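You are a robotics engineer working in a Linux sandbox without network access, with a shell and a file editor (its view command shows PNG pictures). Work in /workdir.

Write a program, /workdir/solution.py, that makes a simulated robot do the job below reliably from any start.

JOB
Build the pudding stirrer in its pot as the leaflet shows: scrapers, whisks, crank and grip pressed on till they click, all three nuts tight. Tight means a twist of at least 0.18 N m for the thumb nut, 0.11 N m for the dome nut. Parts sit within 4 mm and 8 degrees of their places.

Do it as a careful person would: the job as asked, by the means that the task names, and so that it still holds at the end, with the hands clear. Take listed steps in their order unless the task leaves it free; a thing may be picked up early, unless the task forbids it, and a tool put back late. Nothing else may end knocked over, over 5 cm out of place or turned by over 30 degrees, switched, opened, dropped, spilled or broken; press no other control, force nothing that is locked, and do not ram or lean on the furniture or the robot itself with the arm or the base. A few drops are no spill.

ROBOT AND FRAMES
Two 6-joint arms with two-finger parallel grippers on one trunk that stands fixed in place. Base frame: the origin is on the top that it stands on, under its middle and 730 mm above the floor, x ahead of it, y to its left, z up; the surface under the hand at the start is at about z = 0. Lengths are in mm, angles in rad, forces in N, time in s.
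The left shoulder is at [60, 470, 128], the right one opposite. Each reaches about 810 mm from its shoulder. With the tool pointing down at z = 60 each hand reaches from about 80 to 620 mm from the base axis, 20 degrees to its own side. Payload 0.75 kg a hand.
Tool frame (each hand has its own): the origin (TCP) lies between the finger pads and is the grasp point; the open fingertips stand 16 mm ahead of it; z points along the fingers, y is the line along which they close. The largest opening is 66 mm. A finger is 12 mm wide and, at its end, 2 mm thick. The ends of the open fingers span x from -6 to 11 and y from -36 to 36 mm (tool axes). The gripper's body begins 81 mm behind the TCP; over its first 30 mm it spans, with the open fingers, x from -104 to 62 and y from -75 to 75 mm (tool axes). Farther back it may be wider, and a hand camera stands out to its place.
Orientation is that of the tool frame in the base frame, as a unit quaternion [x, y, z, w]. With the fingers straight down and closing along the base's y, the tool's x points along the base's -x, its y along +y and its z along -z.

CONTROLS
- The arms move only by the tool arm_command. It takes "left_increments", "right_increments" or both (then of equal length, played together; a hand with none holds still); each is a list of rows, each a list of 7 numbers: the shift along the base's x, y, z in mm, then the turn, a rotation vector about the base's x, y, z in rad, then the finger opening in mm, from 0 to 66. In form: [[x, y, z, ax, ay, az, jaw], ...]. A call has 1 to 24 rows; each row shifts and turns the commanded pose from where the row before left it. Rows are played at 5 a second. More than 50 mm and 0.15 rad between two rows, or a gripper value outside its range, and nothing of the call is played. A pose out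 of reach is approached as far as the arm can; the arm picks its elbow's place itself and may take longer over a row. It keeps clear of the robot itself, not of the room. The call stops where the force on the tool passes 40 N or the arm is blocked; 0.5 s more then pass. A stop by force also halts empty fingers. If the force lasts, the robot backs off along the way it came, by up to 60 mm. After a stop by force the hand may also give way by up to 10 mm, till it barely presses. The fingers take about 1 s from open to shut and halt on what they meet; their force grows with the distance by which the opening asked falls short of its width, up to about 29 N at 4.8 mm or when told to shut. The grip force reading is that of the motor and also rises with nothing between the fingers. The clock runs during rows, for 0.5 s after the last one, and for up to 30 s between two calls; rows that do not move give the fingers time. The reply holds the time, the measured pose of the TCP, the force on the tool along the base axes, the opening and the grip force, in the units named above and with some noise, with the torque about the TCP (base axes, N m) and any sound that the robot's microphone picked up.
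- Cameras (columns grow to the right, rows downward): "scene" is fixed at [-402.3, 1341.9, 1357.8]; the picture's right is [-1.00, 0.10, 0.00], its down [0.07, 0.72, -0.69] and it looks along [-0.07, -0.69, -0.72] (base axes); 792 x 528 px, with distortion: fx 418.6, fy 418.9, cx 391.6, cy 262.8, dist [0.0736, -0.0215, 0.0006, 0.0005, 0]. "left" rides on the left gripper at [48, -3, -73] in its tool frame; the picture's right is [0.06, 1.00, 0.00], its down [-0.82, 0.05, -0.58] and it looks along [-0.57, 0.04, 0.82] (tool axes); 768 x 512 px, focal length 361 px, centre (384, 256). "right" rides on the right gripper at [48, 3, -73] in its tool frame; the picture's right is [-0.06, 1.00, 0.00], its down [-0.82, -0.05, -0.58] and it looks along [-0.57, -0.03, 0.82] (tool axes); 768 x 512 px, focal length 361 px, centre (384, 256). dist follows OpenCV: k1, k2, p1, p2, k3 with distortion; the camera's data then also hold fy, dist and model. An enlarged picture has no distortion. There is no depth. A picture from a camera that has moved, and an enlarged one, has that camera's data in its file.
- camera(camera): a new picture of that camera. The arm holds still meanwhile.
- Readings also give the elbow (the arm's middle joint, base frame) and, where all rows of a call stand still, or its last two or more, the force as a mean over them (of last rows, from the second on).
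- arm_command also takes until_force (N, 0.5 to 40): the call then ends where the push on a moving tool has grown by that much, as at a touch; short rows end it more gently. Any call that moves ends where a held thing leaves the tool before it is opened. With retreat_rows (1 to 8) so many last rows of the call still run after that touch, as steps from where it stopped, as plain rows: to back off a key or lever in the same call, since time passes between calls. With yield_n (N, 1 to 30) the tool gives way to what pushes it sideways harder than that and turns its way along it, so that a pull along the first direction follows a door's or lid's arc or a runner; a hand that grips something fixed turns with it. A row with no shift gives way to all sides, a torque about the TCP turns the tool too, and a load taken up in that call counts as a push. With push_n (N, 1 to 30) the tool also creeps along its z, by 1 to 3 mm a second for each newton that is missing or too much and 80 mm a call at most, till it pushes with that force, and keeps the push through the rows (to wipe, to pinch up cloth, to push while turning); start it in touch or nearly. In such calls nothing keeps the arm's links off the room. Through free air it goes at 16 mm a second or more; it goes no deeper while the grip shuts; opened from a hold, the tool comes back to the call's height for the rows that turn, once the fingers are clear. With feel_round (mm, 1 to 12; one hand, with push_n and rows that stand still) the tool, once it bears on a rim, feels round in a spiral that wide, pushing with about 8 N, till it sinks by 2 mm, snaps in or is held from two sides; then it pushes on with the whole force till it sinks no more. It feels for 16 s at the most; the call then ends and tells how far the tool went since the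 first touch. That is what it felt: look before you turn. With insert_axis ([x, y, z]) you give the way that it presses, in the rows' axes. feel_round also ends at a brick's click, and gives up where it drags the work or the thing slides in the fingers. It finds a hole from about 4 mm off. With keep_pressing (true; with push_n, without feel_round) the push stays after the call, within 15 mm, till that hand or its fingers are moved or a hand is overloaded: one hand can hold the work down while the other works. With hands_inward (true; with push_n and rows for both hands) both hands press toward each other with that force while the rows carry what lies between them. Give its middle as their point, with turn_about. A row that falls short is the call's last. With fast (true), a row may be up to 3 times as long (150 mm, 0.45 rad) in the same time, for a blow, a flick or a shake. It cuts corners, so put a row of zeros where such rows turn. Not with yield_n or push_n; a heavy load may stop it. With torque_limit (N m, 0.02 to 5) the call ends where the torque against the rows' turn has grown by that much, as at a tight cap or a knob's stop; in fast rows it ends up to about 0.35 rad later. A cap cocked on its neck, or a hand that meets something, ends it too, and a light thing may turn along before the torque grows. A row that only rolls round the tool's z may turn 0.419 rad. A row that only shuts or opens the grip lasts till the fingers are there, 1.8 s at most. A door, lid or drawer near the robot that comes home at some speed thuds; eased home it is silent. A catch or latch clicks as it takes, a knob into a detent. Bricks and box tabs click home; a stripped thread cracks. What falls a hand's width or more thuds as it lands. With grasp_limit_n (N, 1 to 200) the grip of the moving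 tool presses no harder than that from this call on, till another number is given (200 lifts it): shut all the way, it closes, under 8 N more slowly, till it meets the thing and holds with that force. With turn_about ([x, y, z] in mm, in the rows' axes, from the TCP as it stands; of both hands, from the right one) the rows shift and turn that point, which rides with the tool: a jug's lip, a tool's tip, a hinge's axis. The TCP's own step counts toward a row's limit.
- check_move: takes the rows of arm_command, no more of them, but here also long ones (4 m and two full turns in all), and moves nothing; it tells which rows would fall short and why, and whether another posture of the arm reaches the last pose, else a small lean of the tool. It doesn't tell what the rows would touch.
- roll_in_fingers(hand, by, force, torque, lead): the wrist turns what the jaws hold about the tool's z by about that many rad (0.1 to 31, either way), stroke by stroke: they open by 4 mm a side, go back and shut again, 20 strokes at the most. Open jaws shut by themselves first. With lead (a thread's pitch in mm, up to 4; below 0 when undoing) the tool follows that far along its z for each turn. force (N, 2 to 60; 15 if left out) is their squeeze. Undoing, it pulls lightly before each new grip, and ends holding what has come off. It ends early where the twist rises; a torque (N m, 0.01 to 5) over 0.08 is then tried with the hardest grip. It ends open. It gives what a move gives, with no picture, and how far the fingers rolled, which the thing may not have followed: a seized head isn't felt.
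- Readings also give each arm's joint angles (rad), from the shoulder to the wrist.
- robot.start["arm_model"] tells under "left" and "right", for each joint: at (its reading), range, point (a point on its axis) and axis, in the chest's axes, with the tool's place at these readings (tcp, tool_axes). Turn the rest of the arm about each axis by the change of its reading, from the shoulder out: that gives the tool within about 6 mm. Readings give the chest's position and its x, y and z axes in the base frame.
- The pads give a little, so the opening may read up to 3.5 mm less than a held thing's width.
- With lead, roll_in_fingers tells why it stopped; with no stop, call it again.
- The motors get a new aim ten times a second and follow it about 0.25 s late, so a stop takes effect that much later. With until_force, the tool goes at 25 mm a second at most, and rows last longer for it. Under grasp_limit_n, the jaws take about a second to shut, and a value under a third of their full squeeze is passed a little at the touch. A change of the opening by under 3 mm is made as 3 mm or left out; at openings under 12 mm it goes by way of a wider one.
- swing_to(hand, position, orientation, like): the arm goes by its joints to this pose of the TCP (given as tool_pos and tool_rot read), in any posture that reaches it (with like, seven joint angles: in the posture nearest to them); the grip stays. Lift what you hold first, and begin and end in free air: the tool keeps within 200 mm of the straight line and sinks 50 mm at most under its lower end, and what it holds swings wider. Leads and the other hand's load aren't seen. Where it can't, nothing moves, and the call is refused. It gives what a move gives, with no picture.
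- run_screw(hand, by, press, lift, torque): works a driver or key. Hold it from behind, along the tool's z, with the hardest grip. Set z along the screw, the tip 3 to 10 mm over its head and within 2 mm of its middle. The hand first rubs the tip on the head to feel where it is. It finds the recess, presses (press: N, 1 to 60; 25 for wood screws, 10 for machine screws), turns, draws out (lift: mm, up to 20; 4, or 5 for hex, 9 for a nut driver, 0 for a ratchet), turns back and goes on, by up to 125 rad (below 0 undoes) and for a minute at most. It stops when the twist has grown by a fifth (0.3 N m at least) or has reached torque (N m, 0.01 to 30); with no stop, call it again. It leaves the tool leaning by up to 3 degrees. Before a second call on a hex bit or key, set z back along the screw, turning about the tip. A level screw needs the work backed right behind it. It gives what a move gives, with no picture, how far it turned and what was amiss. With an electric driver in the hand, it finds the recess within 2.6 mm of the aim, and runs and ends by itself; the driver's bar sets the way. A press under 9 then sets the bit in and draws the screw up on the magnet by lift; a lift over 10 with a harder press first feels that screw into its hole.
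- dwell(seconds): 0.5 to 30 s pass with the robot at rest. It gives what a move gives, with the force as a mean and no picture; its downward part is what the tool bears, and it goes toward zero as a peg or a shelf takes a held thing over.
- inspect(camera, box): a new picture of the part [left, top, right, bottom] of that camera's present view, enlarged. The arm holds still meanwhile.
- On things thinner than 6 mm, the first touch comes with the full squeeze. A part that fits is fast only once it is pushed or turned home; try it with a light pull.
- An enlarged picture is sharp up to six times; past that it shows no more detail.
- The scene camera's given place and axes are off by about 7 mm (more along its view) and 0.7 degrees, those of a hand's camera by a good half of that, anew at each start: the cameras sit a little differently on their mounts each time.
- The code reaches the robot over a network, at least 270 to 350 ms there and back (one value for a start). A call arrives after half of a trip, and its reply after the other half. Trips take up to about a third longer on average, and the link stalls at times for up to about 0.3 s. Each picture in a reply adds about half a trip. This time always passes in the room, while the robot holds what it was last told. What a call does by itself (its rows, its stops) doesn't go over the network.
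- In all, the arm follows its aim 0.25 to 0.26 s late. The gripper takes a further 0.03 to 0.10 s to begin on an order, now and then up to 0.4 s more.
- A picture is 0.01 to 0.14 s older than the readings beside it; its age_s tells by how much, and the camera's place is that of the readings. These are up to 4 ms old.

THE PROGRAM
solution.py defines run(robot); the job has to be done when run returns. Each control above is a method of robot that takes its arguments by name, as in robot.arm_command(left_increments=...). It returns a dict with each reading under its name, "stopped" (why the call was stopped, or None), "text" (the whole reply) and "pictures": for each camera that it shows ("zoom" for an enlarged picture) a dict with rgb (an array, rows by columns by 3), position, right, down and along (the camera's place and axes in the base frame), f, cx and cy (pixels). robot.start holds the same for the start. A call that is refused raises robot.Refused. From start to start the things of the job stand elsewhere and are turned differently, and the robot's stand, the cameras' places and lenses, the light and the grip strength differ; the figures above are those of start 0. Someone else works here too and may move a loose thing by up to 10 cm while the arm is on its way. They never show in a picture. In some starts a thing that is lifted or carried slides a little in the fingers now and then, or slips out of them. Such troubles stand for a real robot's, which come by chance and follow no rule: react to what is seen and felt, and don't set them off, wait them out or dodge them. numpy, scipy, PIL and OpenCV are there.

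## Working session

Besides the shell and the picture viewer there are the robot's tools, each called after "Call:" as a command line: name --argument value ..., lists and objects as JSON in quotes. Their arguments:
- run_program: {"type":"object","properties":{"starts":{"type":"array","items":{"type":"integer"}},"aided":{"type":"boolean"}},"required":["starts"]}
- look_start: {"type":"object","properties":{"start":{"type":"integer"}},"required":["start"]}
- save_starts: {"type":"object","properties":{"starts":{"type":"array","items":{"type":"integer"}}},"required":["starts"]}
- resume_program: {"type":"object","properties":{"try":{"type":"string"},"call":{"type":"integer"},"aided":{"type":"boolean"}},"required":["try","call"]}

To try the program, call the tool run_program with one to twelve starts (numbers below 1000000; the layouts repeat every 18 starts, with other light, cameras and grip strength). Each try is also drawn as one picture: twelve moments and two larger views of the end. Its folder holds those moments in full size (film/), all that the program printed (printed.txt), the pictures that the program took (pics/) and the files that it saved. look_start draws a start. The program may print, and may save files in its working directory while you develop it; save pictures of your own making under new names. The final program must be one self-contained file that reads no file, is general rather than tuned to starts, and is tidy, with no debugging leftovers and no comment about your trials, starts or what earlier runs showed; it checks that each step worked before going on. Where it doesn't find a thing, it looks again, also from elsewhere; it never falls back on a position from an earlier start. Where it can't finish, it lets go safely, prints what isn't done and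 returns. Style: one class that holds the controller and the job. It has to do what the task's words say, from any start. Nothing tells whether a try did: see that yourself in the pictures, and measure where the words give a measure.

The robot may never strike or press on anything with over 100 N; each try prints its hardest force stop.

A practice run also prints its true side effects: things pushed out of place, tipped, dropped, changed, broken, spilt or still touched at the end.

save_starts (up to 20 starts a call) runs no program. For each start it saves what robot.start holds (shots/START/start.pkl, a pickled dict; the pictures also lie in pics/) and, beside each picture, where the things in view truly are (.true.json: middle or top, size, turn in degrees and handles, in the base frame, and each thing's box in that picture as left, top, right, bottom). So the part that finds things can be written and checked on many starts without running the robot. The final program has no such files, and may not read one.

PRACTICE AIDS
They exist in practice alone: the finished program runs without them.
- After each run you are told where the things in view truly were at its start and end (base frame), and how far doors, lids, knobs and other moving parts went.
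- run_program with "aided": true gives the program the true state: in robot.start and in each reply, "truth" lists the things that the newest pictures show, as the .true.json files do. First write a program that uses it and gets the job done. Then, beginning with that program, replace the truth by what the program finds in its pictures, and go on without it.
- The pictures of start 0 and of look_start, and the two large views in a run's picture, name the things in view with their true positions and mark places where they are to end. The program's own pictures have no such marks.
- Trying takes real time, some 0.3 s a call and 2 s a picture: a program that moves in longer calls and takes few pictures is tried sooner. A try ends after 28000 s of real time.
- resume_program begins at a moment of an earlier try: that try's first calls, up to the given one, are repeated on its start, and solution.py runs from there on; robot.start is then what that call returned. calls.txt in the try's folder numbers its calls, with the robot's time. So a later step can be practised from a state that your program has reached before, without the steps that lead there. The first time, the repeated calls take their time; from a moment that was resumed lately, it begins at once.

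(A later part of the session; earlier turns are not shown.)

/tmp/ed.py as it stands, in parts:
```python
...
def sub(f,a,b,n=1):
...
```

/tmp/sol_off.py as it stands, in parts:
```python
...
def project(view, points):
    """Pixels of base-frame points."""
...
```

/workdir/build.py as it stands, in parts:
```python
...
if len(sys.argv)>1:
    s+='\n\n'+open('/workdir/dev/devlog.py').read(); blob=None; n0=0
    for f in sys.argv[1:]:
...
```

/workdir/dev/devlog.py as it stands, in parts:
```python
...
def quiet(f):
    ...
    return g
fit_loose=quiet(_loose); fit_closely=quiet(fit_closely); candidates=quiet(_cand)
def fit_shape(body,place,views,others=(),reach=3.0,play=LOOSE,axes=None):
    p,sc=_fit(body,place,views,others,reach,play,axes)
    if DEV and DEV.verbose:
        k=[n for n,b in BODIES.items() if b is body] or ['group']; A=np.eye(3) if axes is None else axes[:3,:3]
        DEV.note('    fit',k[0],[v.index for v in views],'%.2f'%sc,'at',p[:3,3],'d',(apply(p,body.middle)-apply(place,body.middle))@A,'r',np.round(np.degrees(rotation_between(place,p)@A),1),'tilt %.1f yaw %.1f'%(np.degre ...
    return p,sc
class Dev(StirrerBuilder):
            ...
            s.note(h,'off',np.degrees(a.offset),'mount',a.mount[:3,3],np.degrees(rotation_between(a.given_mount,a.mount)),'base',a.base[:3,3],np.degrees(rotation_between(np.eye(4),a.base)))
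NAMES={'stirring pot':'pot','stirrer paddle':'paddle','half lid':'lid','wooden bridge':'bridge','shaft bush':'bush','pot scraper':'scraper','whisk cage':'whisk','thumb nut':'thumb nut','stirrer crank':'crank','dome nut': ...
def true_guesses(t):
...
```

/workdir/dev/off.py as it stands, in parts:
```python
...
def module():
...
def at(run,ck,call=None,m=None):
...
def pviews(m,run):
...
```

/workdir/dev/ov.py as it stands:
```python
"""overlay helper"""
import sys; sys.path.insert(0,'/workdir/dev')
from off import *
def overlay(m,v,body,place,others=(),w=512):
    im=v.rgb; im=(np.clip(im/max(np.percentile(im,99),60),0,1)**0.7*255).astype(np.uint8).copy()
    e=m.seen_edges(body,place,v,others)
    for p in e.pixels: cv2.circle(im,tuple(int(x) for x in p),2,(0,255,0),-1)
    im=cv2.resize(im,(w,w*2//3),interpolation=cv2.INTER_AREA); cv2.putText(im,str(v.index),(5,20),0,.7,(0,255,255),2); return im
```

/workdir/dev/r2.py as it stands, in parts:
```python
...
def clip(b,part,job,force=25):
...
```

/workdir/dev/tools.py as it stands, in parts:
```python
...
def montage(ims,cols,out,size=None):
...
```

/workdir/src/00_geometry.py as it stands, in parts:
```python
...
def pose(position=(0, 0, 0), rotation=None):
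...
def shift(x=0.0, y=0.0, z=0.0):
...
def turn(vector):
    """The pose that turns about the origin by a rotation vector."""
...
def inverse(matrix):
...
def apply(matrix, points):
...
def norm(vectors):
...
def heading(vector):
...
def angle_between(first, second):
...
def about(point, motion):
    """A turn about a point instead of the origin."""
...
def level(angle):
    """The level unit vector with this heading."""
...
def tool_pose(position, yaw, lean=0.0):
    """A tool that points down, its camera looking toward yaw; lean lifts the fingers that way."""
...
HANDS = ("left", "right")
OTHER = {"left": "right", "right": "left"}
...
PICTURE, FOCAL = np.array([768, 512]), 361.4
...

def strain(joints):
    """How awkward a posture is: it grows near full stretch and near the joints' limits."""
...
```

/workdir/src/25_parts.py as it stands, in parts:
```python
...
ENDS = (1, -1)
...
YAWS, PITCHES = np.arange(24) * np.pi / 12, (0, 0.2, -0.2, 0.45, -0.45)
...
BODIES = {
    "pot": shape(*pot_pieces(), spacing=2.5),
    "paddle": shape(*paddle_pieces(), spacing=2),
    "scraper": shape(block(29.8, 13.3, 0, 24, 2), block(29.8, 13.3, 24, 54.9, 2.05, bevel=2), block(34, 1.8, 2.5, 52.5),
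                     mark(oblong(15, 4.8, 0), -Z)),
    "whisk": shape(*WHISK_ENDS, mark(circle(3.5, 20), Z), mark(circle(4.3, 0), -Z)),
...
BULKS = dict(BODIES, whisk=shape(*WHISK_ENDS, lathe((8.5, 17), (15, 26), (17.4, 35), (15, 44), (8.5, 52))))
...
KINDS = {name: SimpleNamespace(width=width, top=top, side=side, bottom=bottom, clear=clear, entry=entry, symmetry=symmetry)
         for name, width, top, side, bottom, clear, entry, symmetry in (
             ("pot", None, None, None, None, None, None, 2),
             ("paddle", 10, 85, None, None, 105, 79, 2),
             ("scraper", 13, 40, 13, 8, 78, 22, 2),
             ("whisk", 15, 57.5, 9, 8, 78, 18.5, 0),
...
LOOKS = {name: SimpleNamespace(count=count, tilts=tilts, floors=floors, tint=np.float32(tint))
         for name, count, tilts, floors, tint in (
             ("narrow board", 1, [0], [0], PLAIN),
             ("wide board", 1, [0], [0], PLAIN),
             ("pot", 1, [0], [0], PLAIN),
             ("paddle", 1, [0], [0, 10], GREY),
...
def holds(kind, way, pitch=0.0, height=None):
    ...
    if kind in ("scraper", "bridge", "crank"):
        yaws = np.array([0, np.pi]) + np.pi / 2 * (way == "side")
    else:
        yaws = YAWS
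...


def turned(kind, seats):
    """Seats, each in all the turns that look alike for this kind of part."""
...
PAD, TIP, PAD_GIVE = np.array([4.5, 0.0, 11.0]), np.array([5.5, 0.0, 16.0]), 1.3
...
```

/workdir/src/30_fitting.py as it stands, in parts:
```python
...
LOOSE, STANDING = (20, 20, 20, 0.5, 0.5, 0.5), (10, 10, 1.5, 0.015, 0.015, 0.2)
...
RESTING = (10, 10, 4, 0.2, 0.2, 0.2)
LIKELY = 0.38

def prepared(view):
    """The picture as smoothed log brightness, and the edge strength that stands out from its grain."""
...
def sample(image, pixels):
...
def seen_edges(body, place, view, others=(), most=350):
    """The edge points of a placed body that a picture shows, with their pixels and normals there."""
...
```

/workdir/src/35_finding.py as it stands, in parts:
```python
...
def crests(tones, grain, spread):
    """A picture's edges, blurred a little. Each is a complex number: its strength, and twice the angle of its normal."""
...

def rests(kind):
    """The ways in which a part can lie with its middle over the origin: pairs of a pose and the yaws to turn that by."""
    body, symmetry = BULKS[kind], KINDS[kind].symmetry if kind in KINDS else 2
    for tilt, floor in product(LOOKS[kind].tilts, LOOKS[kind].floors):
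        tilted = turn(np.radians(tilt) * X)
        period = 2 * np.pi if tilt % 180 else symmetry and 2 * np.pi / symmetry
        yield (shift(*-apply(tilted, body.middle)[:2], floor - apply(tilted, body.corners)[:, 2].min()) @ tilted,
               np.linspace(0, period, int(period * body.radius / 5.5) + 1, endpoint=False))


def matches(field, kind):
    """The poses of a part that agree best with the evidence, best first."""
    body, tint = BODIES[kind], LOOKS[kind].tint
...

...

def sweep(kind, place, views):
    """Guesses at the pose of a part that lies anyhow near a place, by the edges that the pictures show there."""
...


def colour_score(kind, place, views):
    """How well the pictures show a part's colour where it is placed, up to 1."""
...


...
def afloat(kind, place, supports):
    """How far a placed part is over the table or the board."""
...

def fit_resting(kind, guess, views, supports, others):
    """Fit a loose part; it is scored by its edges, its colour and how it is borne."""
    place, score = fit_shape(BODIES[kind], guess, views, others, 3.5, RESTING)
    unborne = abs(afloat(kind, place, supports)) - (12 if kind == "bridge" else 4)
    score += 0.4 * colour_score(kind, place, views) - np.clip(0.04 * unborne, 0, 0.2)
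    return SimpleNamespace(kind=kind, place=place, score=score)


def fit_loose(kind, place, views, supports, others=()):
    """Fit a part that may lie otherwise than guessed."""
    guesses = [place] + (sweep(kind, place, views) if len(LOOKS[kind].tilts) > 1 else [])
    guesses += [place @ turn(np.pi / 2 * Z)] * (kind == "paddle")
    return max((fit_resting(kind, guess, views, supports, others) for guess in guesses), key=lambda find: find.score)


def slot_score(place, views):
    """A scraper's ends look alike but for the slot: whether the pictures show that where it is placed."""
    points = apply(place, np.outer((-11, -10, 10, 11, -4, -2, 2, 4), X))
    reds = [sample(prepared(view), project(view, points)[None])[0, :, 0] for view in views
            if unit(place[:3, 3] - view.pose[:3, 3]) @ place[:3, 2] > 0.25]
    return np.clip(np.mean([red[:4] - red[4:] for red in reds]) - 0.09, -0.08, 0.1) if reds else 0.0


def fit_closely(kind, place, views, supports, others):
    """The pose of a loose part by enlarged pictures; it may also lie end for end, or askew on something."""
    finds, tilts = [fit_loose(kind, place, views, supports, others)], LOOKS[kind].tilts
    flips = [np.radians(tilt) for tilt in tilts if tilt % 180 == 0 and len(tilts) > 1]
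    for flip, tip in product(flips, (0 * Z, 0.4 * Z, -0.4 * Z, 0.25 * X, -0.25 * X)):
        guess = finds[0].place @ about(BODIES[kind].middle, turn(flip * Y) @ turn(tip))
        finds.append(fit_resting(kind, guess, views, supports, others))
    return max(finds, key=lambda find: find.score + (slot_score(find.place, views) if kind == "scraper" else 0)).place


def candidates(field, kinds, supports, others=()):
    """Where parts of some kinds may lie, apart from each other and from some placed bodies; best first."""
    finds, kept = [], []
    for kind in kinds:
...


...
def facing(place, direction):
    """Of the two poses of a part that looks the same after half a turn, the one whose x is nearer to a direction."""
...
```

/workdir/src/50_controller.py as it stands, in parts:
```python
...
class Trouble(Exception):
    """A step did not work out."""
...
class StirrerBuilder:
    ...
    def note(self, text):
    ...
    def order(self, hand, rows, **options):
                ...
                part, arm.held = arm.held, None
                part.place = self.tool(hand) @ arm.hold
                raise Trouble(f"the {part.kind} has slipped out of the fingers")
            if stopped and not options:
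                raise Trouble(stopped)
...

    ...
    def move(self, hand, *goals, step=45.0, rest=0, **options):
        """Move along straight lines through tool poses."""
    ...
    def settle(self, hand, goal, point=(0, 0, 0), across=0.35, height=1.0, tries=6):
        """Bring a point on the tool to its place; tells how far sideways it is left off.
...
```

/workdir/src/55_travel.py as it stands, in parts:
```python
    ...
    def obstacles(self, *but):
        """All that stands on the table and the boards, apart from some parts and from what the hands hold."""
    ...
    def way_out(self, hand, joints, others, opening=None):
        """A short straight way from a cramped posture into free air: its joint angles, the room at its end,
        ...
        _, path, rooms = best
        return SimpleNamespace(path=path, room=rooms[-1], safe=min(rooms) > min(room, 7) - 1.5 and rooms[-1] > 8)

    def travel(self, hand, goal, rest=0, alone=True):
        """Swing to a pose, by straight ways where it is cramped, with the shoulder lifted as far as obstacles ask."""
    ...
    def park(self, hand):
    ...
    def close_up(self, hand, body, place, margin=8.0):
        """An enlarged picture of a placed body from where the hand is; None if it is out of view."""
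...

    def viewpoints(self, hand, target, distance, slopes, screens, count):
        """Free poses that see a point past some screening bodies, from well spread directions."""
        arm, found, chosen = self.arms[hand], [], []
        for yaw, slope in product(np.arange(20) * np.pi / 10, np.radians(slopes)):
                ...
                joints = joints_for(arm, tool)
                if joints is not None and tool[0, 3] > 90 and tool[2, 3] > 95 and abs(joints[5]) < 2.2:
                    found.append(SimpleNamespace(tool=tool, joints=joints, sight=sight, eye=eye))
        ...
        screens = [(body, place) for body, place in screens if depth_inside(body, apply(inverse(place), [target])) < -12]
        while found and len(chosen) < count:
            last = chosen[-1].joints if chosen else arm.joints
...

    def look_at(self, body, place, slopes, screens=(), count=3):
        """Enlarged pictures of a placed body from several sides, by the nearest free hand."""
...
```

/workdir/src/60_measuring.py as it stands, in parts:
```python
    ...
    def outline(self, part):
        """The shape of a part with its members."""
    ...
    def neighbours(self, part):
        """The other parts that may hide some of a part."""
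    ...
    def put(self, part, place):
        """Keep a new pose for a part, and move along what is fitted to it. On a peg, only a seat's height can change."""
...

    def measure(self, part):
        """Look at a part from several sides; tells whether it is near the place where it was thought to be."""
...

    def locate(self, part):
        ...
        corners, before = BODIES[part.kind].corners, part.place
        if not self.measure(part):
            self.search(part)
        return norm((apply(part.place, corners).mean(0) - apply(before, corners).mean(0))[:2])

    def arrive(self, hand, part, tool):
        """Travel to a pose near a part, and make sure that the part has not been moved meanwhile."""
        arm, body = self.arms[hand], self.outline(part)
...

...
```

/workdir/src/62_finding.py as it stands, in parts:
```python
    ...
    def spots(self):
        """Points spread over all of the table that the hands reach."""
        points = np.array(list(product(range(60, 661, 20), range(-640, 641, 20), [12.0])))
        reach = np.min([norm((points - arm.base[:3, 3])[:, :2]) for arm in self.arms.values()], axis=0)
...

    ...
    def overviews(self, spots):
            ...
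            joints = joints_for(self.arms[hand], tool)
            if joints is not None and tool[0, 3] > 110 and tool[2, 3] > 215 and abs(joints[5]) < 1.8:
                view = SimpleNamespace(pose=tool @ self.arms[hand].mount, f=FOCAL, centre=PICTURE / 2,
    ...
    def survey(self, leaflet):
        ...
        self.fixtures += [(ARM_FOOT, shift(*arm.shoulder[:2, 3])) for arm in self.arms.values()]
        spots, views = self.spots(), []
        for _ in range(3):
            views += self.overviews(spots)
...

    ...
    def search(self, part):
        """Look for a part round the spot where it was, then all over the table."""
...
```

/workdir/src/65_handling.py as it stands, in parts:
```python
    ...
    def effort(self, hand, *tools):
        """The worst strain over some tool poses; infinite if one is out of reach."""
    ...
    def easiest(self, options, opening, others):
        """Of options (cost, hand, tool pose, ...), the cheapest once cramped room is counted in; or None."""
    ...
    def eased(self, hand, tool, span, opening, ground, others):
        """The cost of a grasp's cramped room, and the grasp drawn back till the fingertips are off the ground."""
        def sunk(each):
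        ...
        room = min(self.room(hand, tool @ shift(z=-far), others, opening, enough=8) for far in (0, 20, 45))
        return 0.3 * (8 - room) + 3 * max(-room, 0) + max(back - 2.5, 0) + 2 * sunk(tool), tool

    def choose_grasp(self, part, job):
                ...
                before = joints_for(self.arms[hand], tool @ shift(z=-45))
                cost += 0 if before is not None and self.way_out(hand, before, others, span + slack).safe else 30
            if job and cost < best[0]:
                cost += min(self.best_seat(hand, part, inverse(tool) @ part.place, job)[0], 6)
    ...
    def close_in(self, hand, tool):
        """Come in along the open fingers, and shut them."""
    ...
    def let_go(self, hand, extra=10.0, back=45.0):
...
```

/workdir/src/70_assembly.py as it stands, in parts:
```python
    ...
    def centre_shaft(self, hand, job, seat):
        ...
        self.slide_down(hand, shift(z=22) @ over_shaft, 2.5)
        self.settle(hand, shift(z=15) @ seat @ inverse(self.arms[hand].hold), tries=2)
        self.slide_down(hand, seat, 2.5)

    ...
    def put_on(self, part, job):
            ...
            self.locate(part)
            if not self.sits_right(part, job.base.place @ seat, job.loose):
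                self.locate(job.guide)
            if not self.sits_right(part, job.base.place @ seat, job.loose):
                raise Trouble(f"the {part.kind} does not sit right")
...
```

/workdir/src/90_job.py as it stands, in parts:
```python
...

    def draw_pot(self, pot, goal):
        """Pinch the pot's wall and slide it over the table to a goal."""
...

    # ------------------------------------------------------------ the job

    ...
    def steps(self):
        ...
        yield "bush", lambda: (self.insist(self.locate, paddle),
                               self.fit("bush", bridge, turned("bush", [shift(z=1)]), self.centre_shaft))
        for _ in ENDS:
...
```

View /workdir/pics/m1.png

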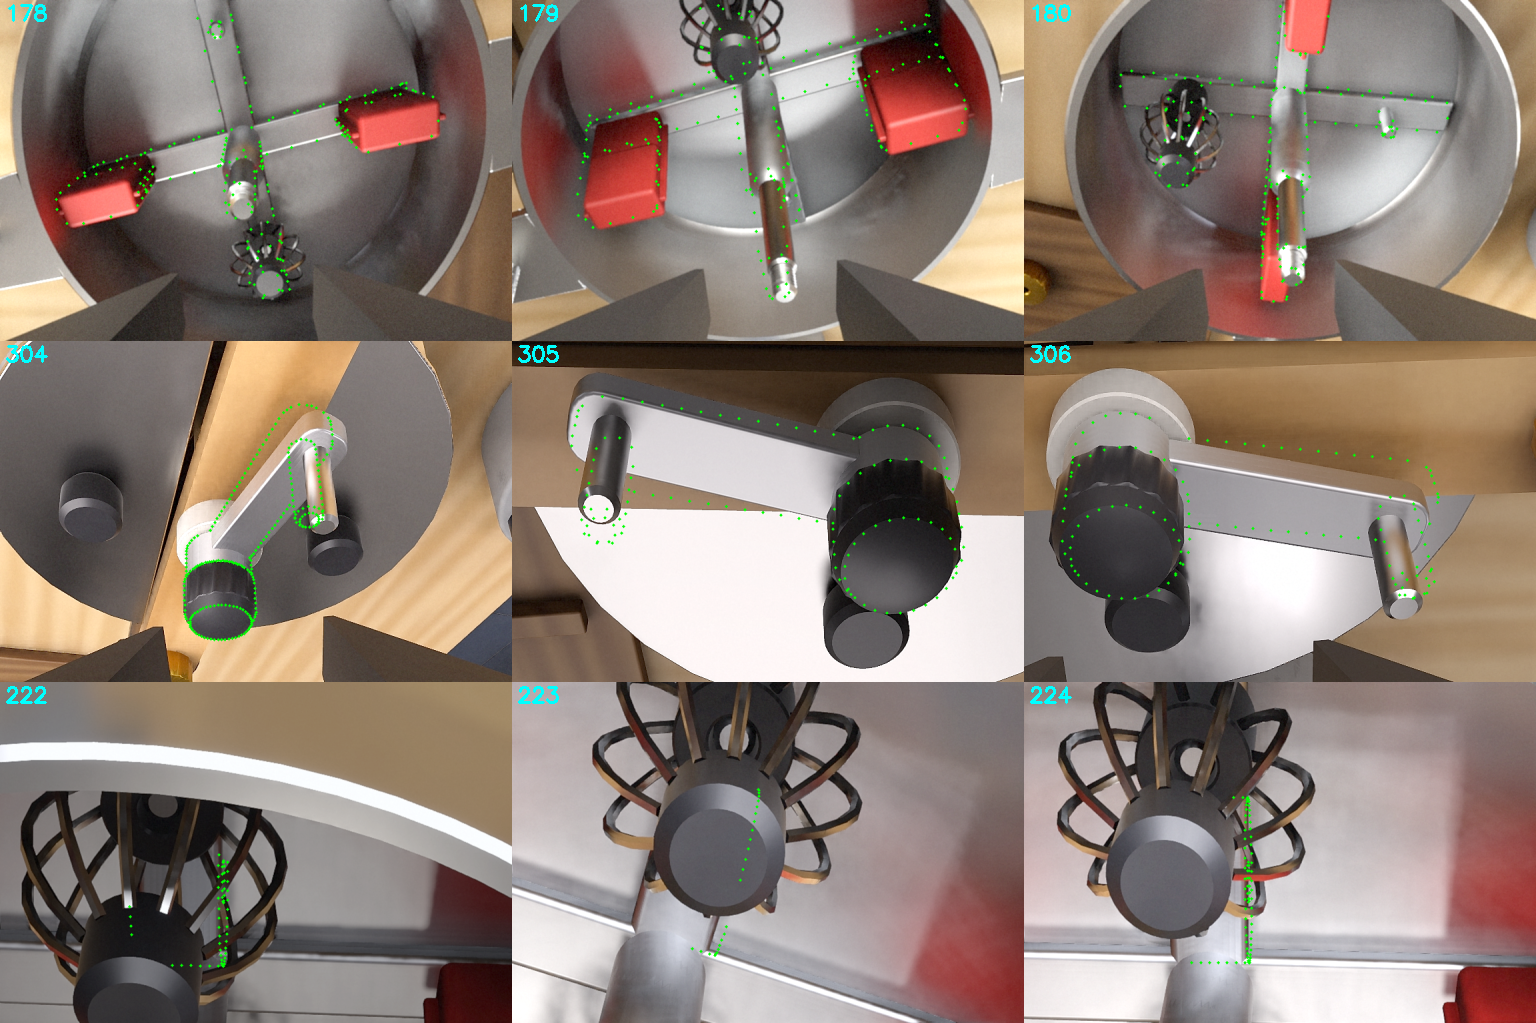

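```bash
cd /workdir && cat > /tmp/a.py <<'E'
import sys; sys.path.insert(0,'/tmp')
from ed import sub
def between(f,a,b,new):
    s=open('/workdir/'+f).read(); i=s.index(a); j=s.index(b,i) if b else len(s); open('/workdir/'+f,'w').write(s[:i]+new+s[j:])
sub('src/30_fitting.py','LIKELY = 0.38','LIKELY, SURE = 0.38, 0.55')
between('src/35_finding.py','def rests(','def matches','''def rests(kind):
    """The ways in which a part can lie with its middle over the origin: pairs of a pose and the yaws to turn that by."""
    body, symmetry = BULKS[kind], KINDS[kind].symmetry if kind in KINDS else 2
    for tilt, floor in product(LOOKS[kind].tilts, LOOKS[kind].floors):
        period = 2 * np.pi if tilt % 180 else symmetry and 2 * np.pi / symmetry
        for roll in (0, np.pi / 2) if symmetry and tilt % 180 else (0,):
            tilted = turn(np.radians(tilt) * X) @ turn(roll * Z)
            yield (shift(*-apply(tilted, body.middle)[:2], floor - apply(tilted, body.corners)[:, 2].min()) @ tilted,
                   np.linspace(0, period, int(period * body.radius / 5.5) + 1, endpoint=False))


''')
between('src/35_finding.py','def sweep(','def colour_score','''def sweep(body, guesses, views, others=()):
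    """The best few of many guesses at a pose, each shifted sideways to where the pictures' edges agree most."""
    middles = np.array([apply(guess, body.middle) for guess in guesses])
    spot, steps = middles.mean(0), np.array(list(product(np.arange(-14, 15, 2), np.arange(-14, 15, 2), [0])))
    maps, offsets, found, best = [], [], [], []
    for view in views:
        scale, centre = view.f / norm(spot - view.pose[:3, 3]), project(view, spot)
        span, step = 1.5 * (body.radius + norm(middles - spot).max() + 15) * scale, max(scale / 2, 1.0)
        window = centre + np.mgrid[-span:span:step, -span:span:step].T
        edges = crests(sample(prepared(view), window), view.grain * step ** 0.5, max(1.2 * scale / step, 1.2))
        edges *= ((window >= 0) & (window < PICTURE)).all(2)
        maps.append((np.dstack([edges.real, edges.imag]), step))
        offsets.append(project(view, spot + steps) - centre - window[0, 0])
    for guess in guesses:
        scores = np.zeros(len(steps))
        for view, (picture, step), offset in zip(views, maps, offsets):
            edges = seen_edges(body, guess, view, others, most=int(np.clip(4 * body.radius, 120, 350)))
            if len(edges.points) > 4:
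                angles = 2 * np.arctan2(*edges.normals.T[::-1])
                weights = np.c_[np.cos(angles), np.sin(angles)] * edges.weights[:, None] / edges.weights.sum()
                scores += np.tensordot(sample(picture, (edges.pixels + offset[:, None]) / step), weights)
        found.append((scores.max(), pose(steps[scores.argmax()]) @ guess))
    for _, guess in sorted(found, key=lambda item: -item[0]):
        if len(best) < 4 and all(np.abs(guess - other)[:3, :3].max() > 8 / max(body.radius, 23) for other in best):
            best.append(guess)
    return best


def fit_standing(kind, body, place, views, others):
    """Fit an upright part, with all that rides on it; where that is in doubt, it may have been turned further."""
    fits = [fit_shape(body, place, views, others, 5.0, STANDING)]
    if views and fits[0][1] < SURE:
        far = np.pi if kind == "crank" else 0.4 * bool(KINDS[kind].symmetry)
        turns = [place @ turn(yaw * Z) for yaw in np.arange(-far, far + 0.01, 2.5 / body.radius)]
        fits += [fit_shape(body, guess, views, others, 2.0, STANDING) for guess in sweep(body, turns, views, others)]
    return max(fits, key=lambda fit: fit[1])


''')
between('src/35_finding.py','def fit_resting','def slot_score','''def fit_resting(kind, guess, views, supports, others):
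    """Fit a loose part. Its match is that of its edges, as far as others leave them in sight; its score also
    counts its colour and how it is borne."""
    place, match = fit_shape(BODIES[kind], guess, views, others, 3.5, RESTING)
    if others:
        in_sight, whole = (sum(seen_edges(BODIES[kind], place, view, each).weights.sum() for view in views)
                           for each in (others, ()))
        match *= min(2 * in_sight / max(whole, 1), 1)
    unborne = abs(afloat(kind, place, supports)) - (12 if kind == "bridge" else 4)
    score = match + 0.4 * colour_score(kind, place, views) - np.clip(0.04 * unborne, 0, 0.2)
    return SimpleNamespace(kind=kind, place=place, match=match, score=score)


def fit_loose(kind, place, views, supports, others=()):
    """Fit a part that may lie otherwise than guessed; of a whisk, just one of the dark ends may have been matched."""
    def best(guesses):
        return max((fit_resting(kind, guess, views, supports, others) for guess in guesses), key=lambda find: find.score)

    spot = apply(place, BODIES[kind].middle)
    if len(LOOKS[kind].tilts) == 1:
        return best([place] + [place @ turn(np.pi / 2 * Z)] * (kind == "paddle"))
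    lying = [shift(*spot[:2]) @ turn(yaw * Z) @ rest for rest, yaws in rests(kind) for yaw in yaws]
    find = best([place, about(spot, turn(np.pi * Z)) @ place, *sweep(BODIES[kind], lying, views)])
    if kind == "whisk" and find.match < SURE and abs(find.place[2, 2]) < 0.5:
        return best([find.place, find.place @ shift(z=45), find.place @ shift(z=-45),
                     *(about(apply(find.place, end * Z), turn(np.pi * Z)) @ find.place for end in (10, 55))])
    return find


''')
between('src/35_finding.py','def fit_closely','def candidates','''def fit_closely(kind, place, views, supports, others):
    """Fit a loose part to enlarged pictures; it may also lie end for end, or askew on something."""
    finds, tilts = [fit_loose(kind, place, views, supports, others)], LOOKS[kind].tilts
    flips = [np.radians(tilt) for tilt in tilts if tilt % 180 == 0 and len(tilts) > 1]
    for flip, tip in product(flips, (0 * Z, 0.4 * Z, -0.4 * Z, 0.25 * X, -0.25 * X)):
        guess = finds[0].place @ about(BODIES[kind].middle, turn(flip * Y) @ turn(tip))
        finds.append(fit_resting(kind, guess, views, supports, others))
    find = max(finds, key=lambda find: find.score + 0.01 * find.place[:3, 2] @ place[:3, 2]
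               + (slot_score(find.place, views) if kind == "scraper" else 0))
    return find.place, find.match


''')
between('src/60_measuring.py','    def measure(self','    def arrive','''    def measure(self, part, margin=12.0):
        """Look at a part from several sides; tells whether it is near the place where it was thought to be."""
        self.put(part, part.place)
        body, others, place, pot = self.outline(part), self.neighbours(part), part.place, self.the("pot")
        in_pot = norm((place - pot.place)[:2, 3]) < 70 and place[2, 3] < 60
        loose = not part.base and part is not pot
        for _ in range(3):
            slopes, screens = ((55, 68, 80), ()) if in_pot else ((42, 58, 78), others)
            aim, views = place, self.look_at(body, place, margin, slopes, screens)
            place, score = (fit_shape(body, aim, views, others, 5.0) if loose
                            else fit_standing(part.kind, body, aim, views, others))
            if views and loose and apply(aim, body.corners)[:, 2].min() < 25:
                place, score = fit_closely(part.kind, place if score > LIKELY else aim, views, self.supports, others)
            if score < LIKELY:
                return False
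            if norm(apply(place, body.middle) - apply(aim, body.middle)) < 9:
                break
        self.put(part, facing(place, pot.place[:3, 0]) if loose and part.kind == "paddle" else place)
        return True

    def locate(self, part):
        """Measure where a part is, after a search if need be; tells how far off it was thought to be."""
        middle, before = BODIES[part.kind].middle, part.place
        if not self.measure(part):
            if not part.base:
                self.search(part)
            elif self.locate(self.the("pot")) is None or not self.measure(part, 60.0):
                raise Trouble(f"the {part.kind} is not to be seen on its seat")
        return norm((apply(part.place, middle) - apply(before, middle))[:2])

''')
sub('src/60_measuring.py','''        if not self.measure(part):
            if not part.base:
                self.search(part)
            elif self.locate(self.the("pot")) is None or not self.measure(part, 60.0):
                raise Trouble(f"the {part.kind} is not to be seen on its seat")
''','''        found = self.measure(part)
        if part.base and not found:
            self.locate(self.the("pot"))
            if not self.measure(part, 60.0):
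                raise Trouble(f"the {part.kind} is not to be seen on its seat")
        elif not found:
            self.search(part)
''')
sub('src/55_travel.py','def look_at(self, body, place, slopes, screens=(), count=3):','def look_at(self, body, place, margin, slopes, screens):')
sub('src/55_travel.py','''slopes, screens, count):
            self.travel(hand, tool, rest=2)
            views.append(self.close_up(hand, body, place, 12.0))''','''slopes, screens):
            self.travel(hand, tool, rest=2)
            views.append(self.close_up(hand, body, place, margin))''')
sub('src/55_travel.py','def viewpoints(self, hand, target, distance, slopes, screens, count):\n        """Free poses','def viewpoints(self, hand, target, distance, slopes, screens):\n        """Three free poses')
sub('src/55_travel.py','len(chosen) < count','len(chosen) < 3')
sub('src/55_travel.py','if joints is not None and tool[0, 3] > 90 and tool[2, 3] > 95 and abs(joints[5]) < 2.2:','if easy(joints) and tool[0, 3] > 90 and tool[2, 3] > 95:')
sub('src/62_finding.py','if joints is not None and tool[0, 3] > 110 and tool[2, 3] > 215 and abs(joints[5]) < 1.8:','if easy(joints) and tool[0, 3] > 110 and tool[2, 3] > 215 and abs(joints[5]) < 1.8:')
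sub('src/00_geometry.py','''def strain(joints):''','''def easy(joints):
    """Whether there is a posture, and it is neither at full stretch nor wound up at the wrist."""
    return joints is not None and joints[2] > 0.6 and abs(joints[5]) < 2.2


def strain(joints):''')
sub('src/55_travel.py','safe=min(rooms) > min(room, 7) - 1.5 and','safe=min(rooms) > np.clip(room - 1.5, 0, 5.5) and')
sub('src/65_handling.py','''        return 0.3 * (8 - room) + 3 * max(-room, 0) + max(back - 2.5, 0) + 2 * sunk(tool), tool
''','''        cost = 0.3 * (8 - room) + 3 * max(-room, 0) + max(back - 2.5, 0) + 2 * sunk(tool)
        return cost if room > -4 else np.inf, tool
''')
sub('src/65_handling.py','''                cost += 0 if before is not None and self.way_out(hand, before, others, span + slack).safe else 30
''','''                cost += 0 if before is not None and self.way_out(hand, before, others, span + slack).safe else np.inf
''')
sub('src/25_parts.py','''        yaws = np.array([0, np.pi]) + np.pi / 2 * (way == "side")
''','''        yaws = YAWS[::6] if way == "side" else YAWS[::12]
''')
sub('src/62_finding.py','range(60, 661, 20)','range(-60, 661, 20)')
sub('src/62_finding.py','''        spots, views = self.spots(), []
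''','''        spots, views = np.array([spot for spot in self.spots() if spot[0] > 50]), []
''')
sub('src/50_controller.py','''                part.place = self.tool(hand) @ arm.hold
                raise''','''                part.place = self.tool(hand) @ arm.hold
                part.place = shift(z=-afloat(part.kind, part.place, self.supports)) @ part.place
                raise''')
sub('src/70_assembly.py','''        self.settle(hand, shift(z=15) @ seat @ inverse(self.arms[hand].hold), tries=2)
''','''        if self.gap(hand, seat) > 12:
            self.settle(hand, shift(z=15) @ seat @ inverse(self.arms[hand].hold), tries=2)
''')
sub('src/70_assembly.py','''            if not self.sits_right(part, job.base.place @ seat, job.loose):
                self.locate(job.guide)
''','''            if norm((part.place - job.base.place @ seat)[:2, 3]) > 1.5 or not self.sits_right(part, job.base.place @ seat, job.loose):
                self.locate(job.guide)
''')
sub('src/90_job.py','turned("bush", [shift(z=1)]), self.centre_shaft))','turned("bush", [shift(z=1)]), self.centre_shaft, pot))')
between('src/90_job.py','    def draw_pot','    # ------------------------------------------------------------ the job','''    def drag(self, hand, goal):
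        """Draw what the hand holds over the table. The soft arm trails, so it is led on in parts and then eased."""
        self.move(hand, goal, step=6)
        led = np.zeros(2)
        for _ in range(4):
            behind = (goal - self.tool(hand))[:2, 3]
            if norm(behind) > 6:
                self.move(hand, shift(*0.5 * behind) @ self.tool(hand), step=4)
                led += 0.5 * behind
        self.move(hand, shift(*-0.8 * (led + (goal - self.tool(hand))[:2, 3])) @ self.tool(hand), step=6)

    def draw_pot(self, pot, goal):
        """Pinch the pot's wall and slide it over the table to a goal."""
        for near in (14, 16, 22, 30):
            self.locate(pot)
            way = (goal - pot.place[:3, 3]) * (1, 1, 0)
            if norm(way) < near:
                return
            self.clear_track(pot, goal)
            options, ahead = [], heading(way) if norm(way) > 40 else np.pi
            for hand, (extra, along), end, lean in product(HANDS, ((0, ahead), (3, ahead + np.pi)), ENDS, PITCHES):
                tool = tool_pose(pot.place[:3, 3] + 83 * level(along) + 67 * Z, along + end * np.pi / 2, lean) @ pose(-PAD)
                options.append((extra + self.effort(hand, tool, tool @ shift(z=-45), pose(way) @ tool), hand, tool))
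            best = self.easiest(options, 30, self.obstacles(pot))
            if best is None:
                raise Trouble("no hand can draw the pot")
            _, hand, tool = best
            self.park(OTHER[hand])
            self.arms[hand].jaw = 30
            self.arrive(hand, pot, tool @ shift(z=-45))
            self.close_in(hand, tool)
            start = self.tool(hand)
            self.drag(hand, pose(way) @ tool)
            self.put(pot, shift(*(self.tool(hand) - start)[:2, 3]) @ pot.place)
            self.let_go(hand, 26)
        raise Trouble("the pot does not follow the hand")

''')
sub('dev/devlog.py',' fit_closely=quiet(fit_closely);','''
_closely=quiet(fit_closely)
def fit_closely(kind,place,views,*a):
    p,sc=_closely(kind,place,views,*a); b=BODIES[kind]
    if DEV and DEV.verbose: DEV.note('    close',kind,[v.index for v in views],'%.2f'%sc,'at',p[:3,3],'d',apply(p,b.middle)-apply(place,b.middle),'col %.2f'%colour_score(kind,p,views),'tilt %.1f yaw %.1f'%(np.degrees(angle_between(p[:3,2],Z)),np.degrees(heading(p[:3,0]))))
    return p,sc
pass;''')
E
python3 /tmp/a.py && python3 build.py dev/full.py && cat > /tmp/b.py <<'E'
import sys; sys.path.insert(0,'/workdir/dev')
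from ov import *
import time
m=module(); ims=[]; np.set_printoptions(precision=1,suppress=True)
for run,ck,kind,idx in (('runs/042_start8','s5','paddle',(178,179,180)),('runs/042_start15','s14','crank',(304,305,306))):
    b,_,L=at(run,ck,m=m); V=pviews(m,run); p=b.the(kind); b.put(p,p.place); body=b.outline(p); others=b.neighbours(p); vs=[V[i] for i in idx]
    t=time.time(); place,sc=m.fit_standing(kind,body,p.place,vs,others); print(sc,place[:3,3],np.degrees(m.heading(place[:3,0])),time.time()-t)
    ims+=[overlay(m,v,body,place,others) for v in vs]
for run,ck,kind,idx,guess in (('runs/042_start7','s8','thumb nut',(222,223,224),m.shift(209.04,41.2,12.26)@m.turn(np.pi/2*m.X)),('runs/042_start12','s3','scraper',(113,114,115),m.shift(125,72,0)@m.turn(1.1*m.Z)),('runs/042_start12','s3','scraper',(119,120,121),m.shift(229.95,3.14,3.87)@m.turn(1.47*m.Z)@m.turn(np.pi/2*m.X)),('runs/042_start13','s4','whisk',(112,113,114),None)):
    b,_,L=at(run,ck,m=m); V=pviews(m,run); q=max([q for q in b.parts if q.kind==kind and not q.base],key=lambda q:q.place[1,3]); vs=[V[i] for i in idx]
    if guess is not None: q.place=guess
    t=time.time(); place,sc=m.fit_closely(kind,q.place,vs,b.supports,b.neighbours(q)); print(kind,sc,m.apply(place,m.BODIES[kind].middle),m.colour_score(kind,place,vs),time.time()-t)
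    if sc>0.38: ims+=[overlay(m,v,m.BODIES[kind],place,b.neighbours(q)) for v in vs]
montage(ims,3,'pics/m1.png')
E
python3 /tmp/b.py
```

```text
0.37605111864820656 [203.8 -14.    7. ] -79.5264952499604 0.9712677001953125
0.6665778204826207 [186.   13.9 102.4] -106.20623287430026 1.4217274188995361
thumb nut 0.48696243386369087 [222.4  39.1  29.3] -0.09248282 0.7778093814849854
scraper 0.7826295754928533 [125.1  64.   13.2] 0.75618947 1.6142239570617676
scraper 0.32540690453411747 [258.8   3.2   5.4] -0.04465265 1.4537851810455322
whisk 0.6942486210869107 [284.7 540.1  27.1] 0.7946662 1.0730512142181396
```

```bash
cd /workdir && wc -l src/* && ls runs | tail -20
```

```text
   183 src/00_geometry.py
   113 src/10_calibration.py
   110 src/20_shapes.py
   171 src/25_parts.py
    99 src/30_fitting.py
   259 src/35_finding.py
   256 src/50_controller.py
   130 src/55_travel.py
    96 src/60_measuring.py
   110 src/62_finding.py
   241 src/65_handling.py
   253 src/70_assembly.py
   148 src/90_job.py
  2169 total
038_start5
038_start6
039_start10
039_start11
039_start2
039_start5
039_start6
039_start7
039_start8
039_start9
040_start11
041_start11
042_start12
042_start13
042_start14
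042_start15
042_start5
042_start6
042_start7
042_start8
```

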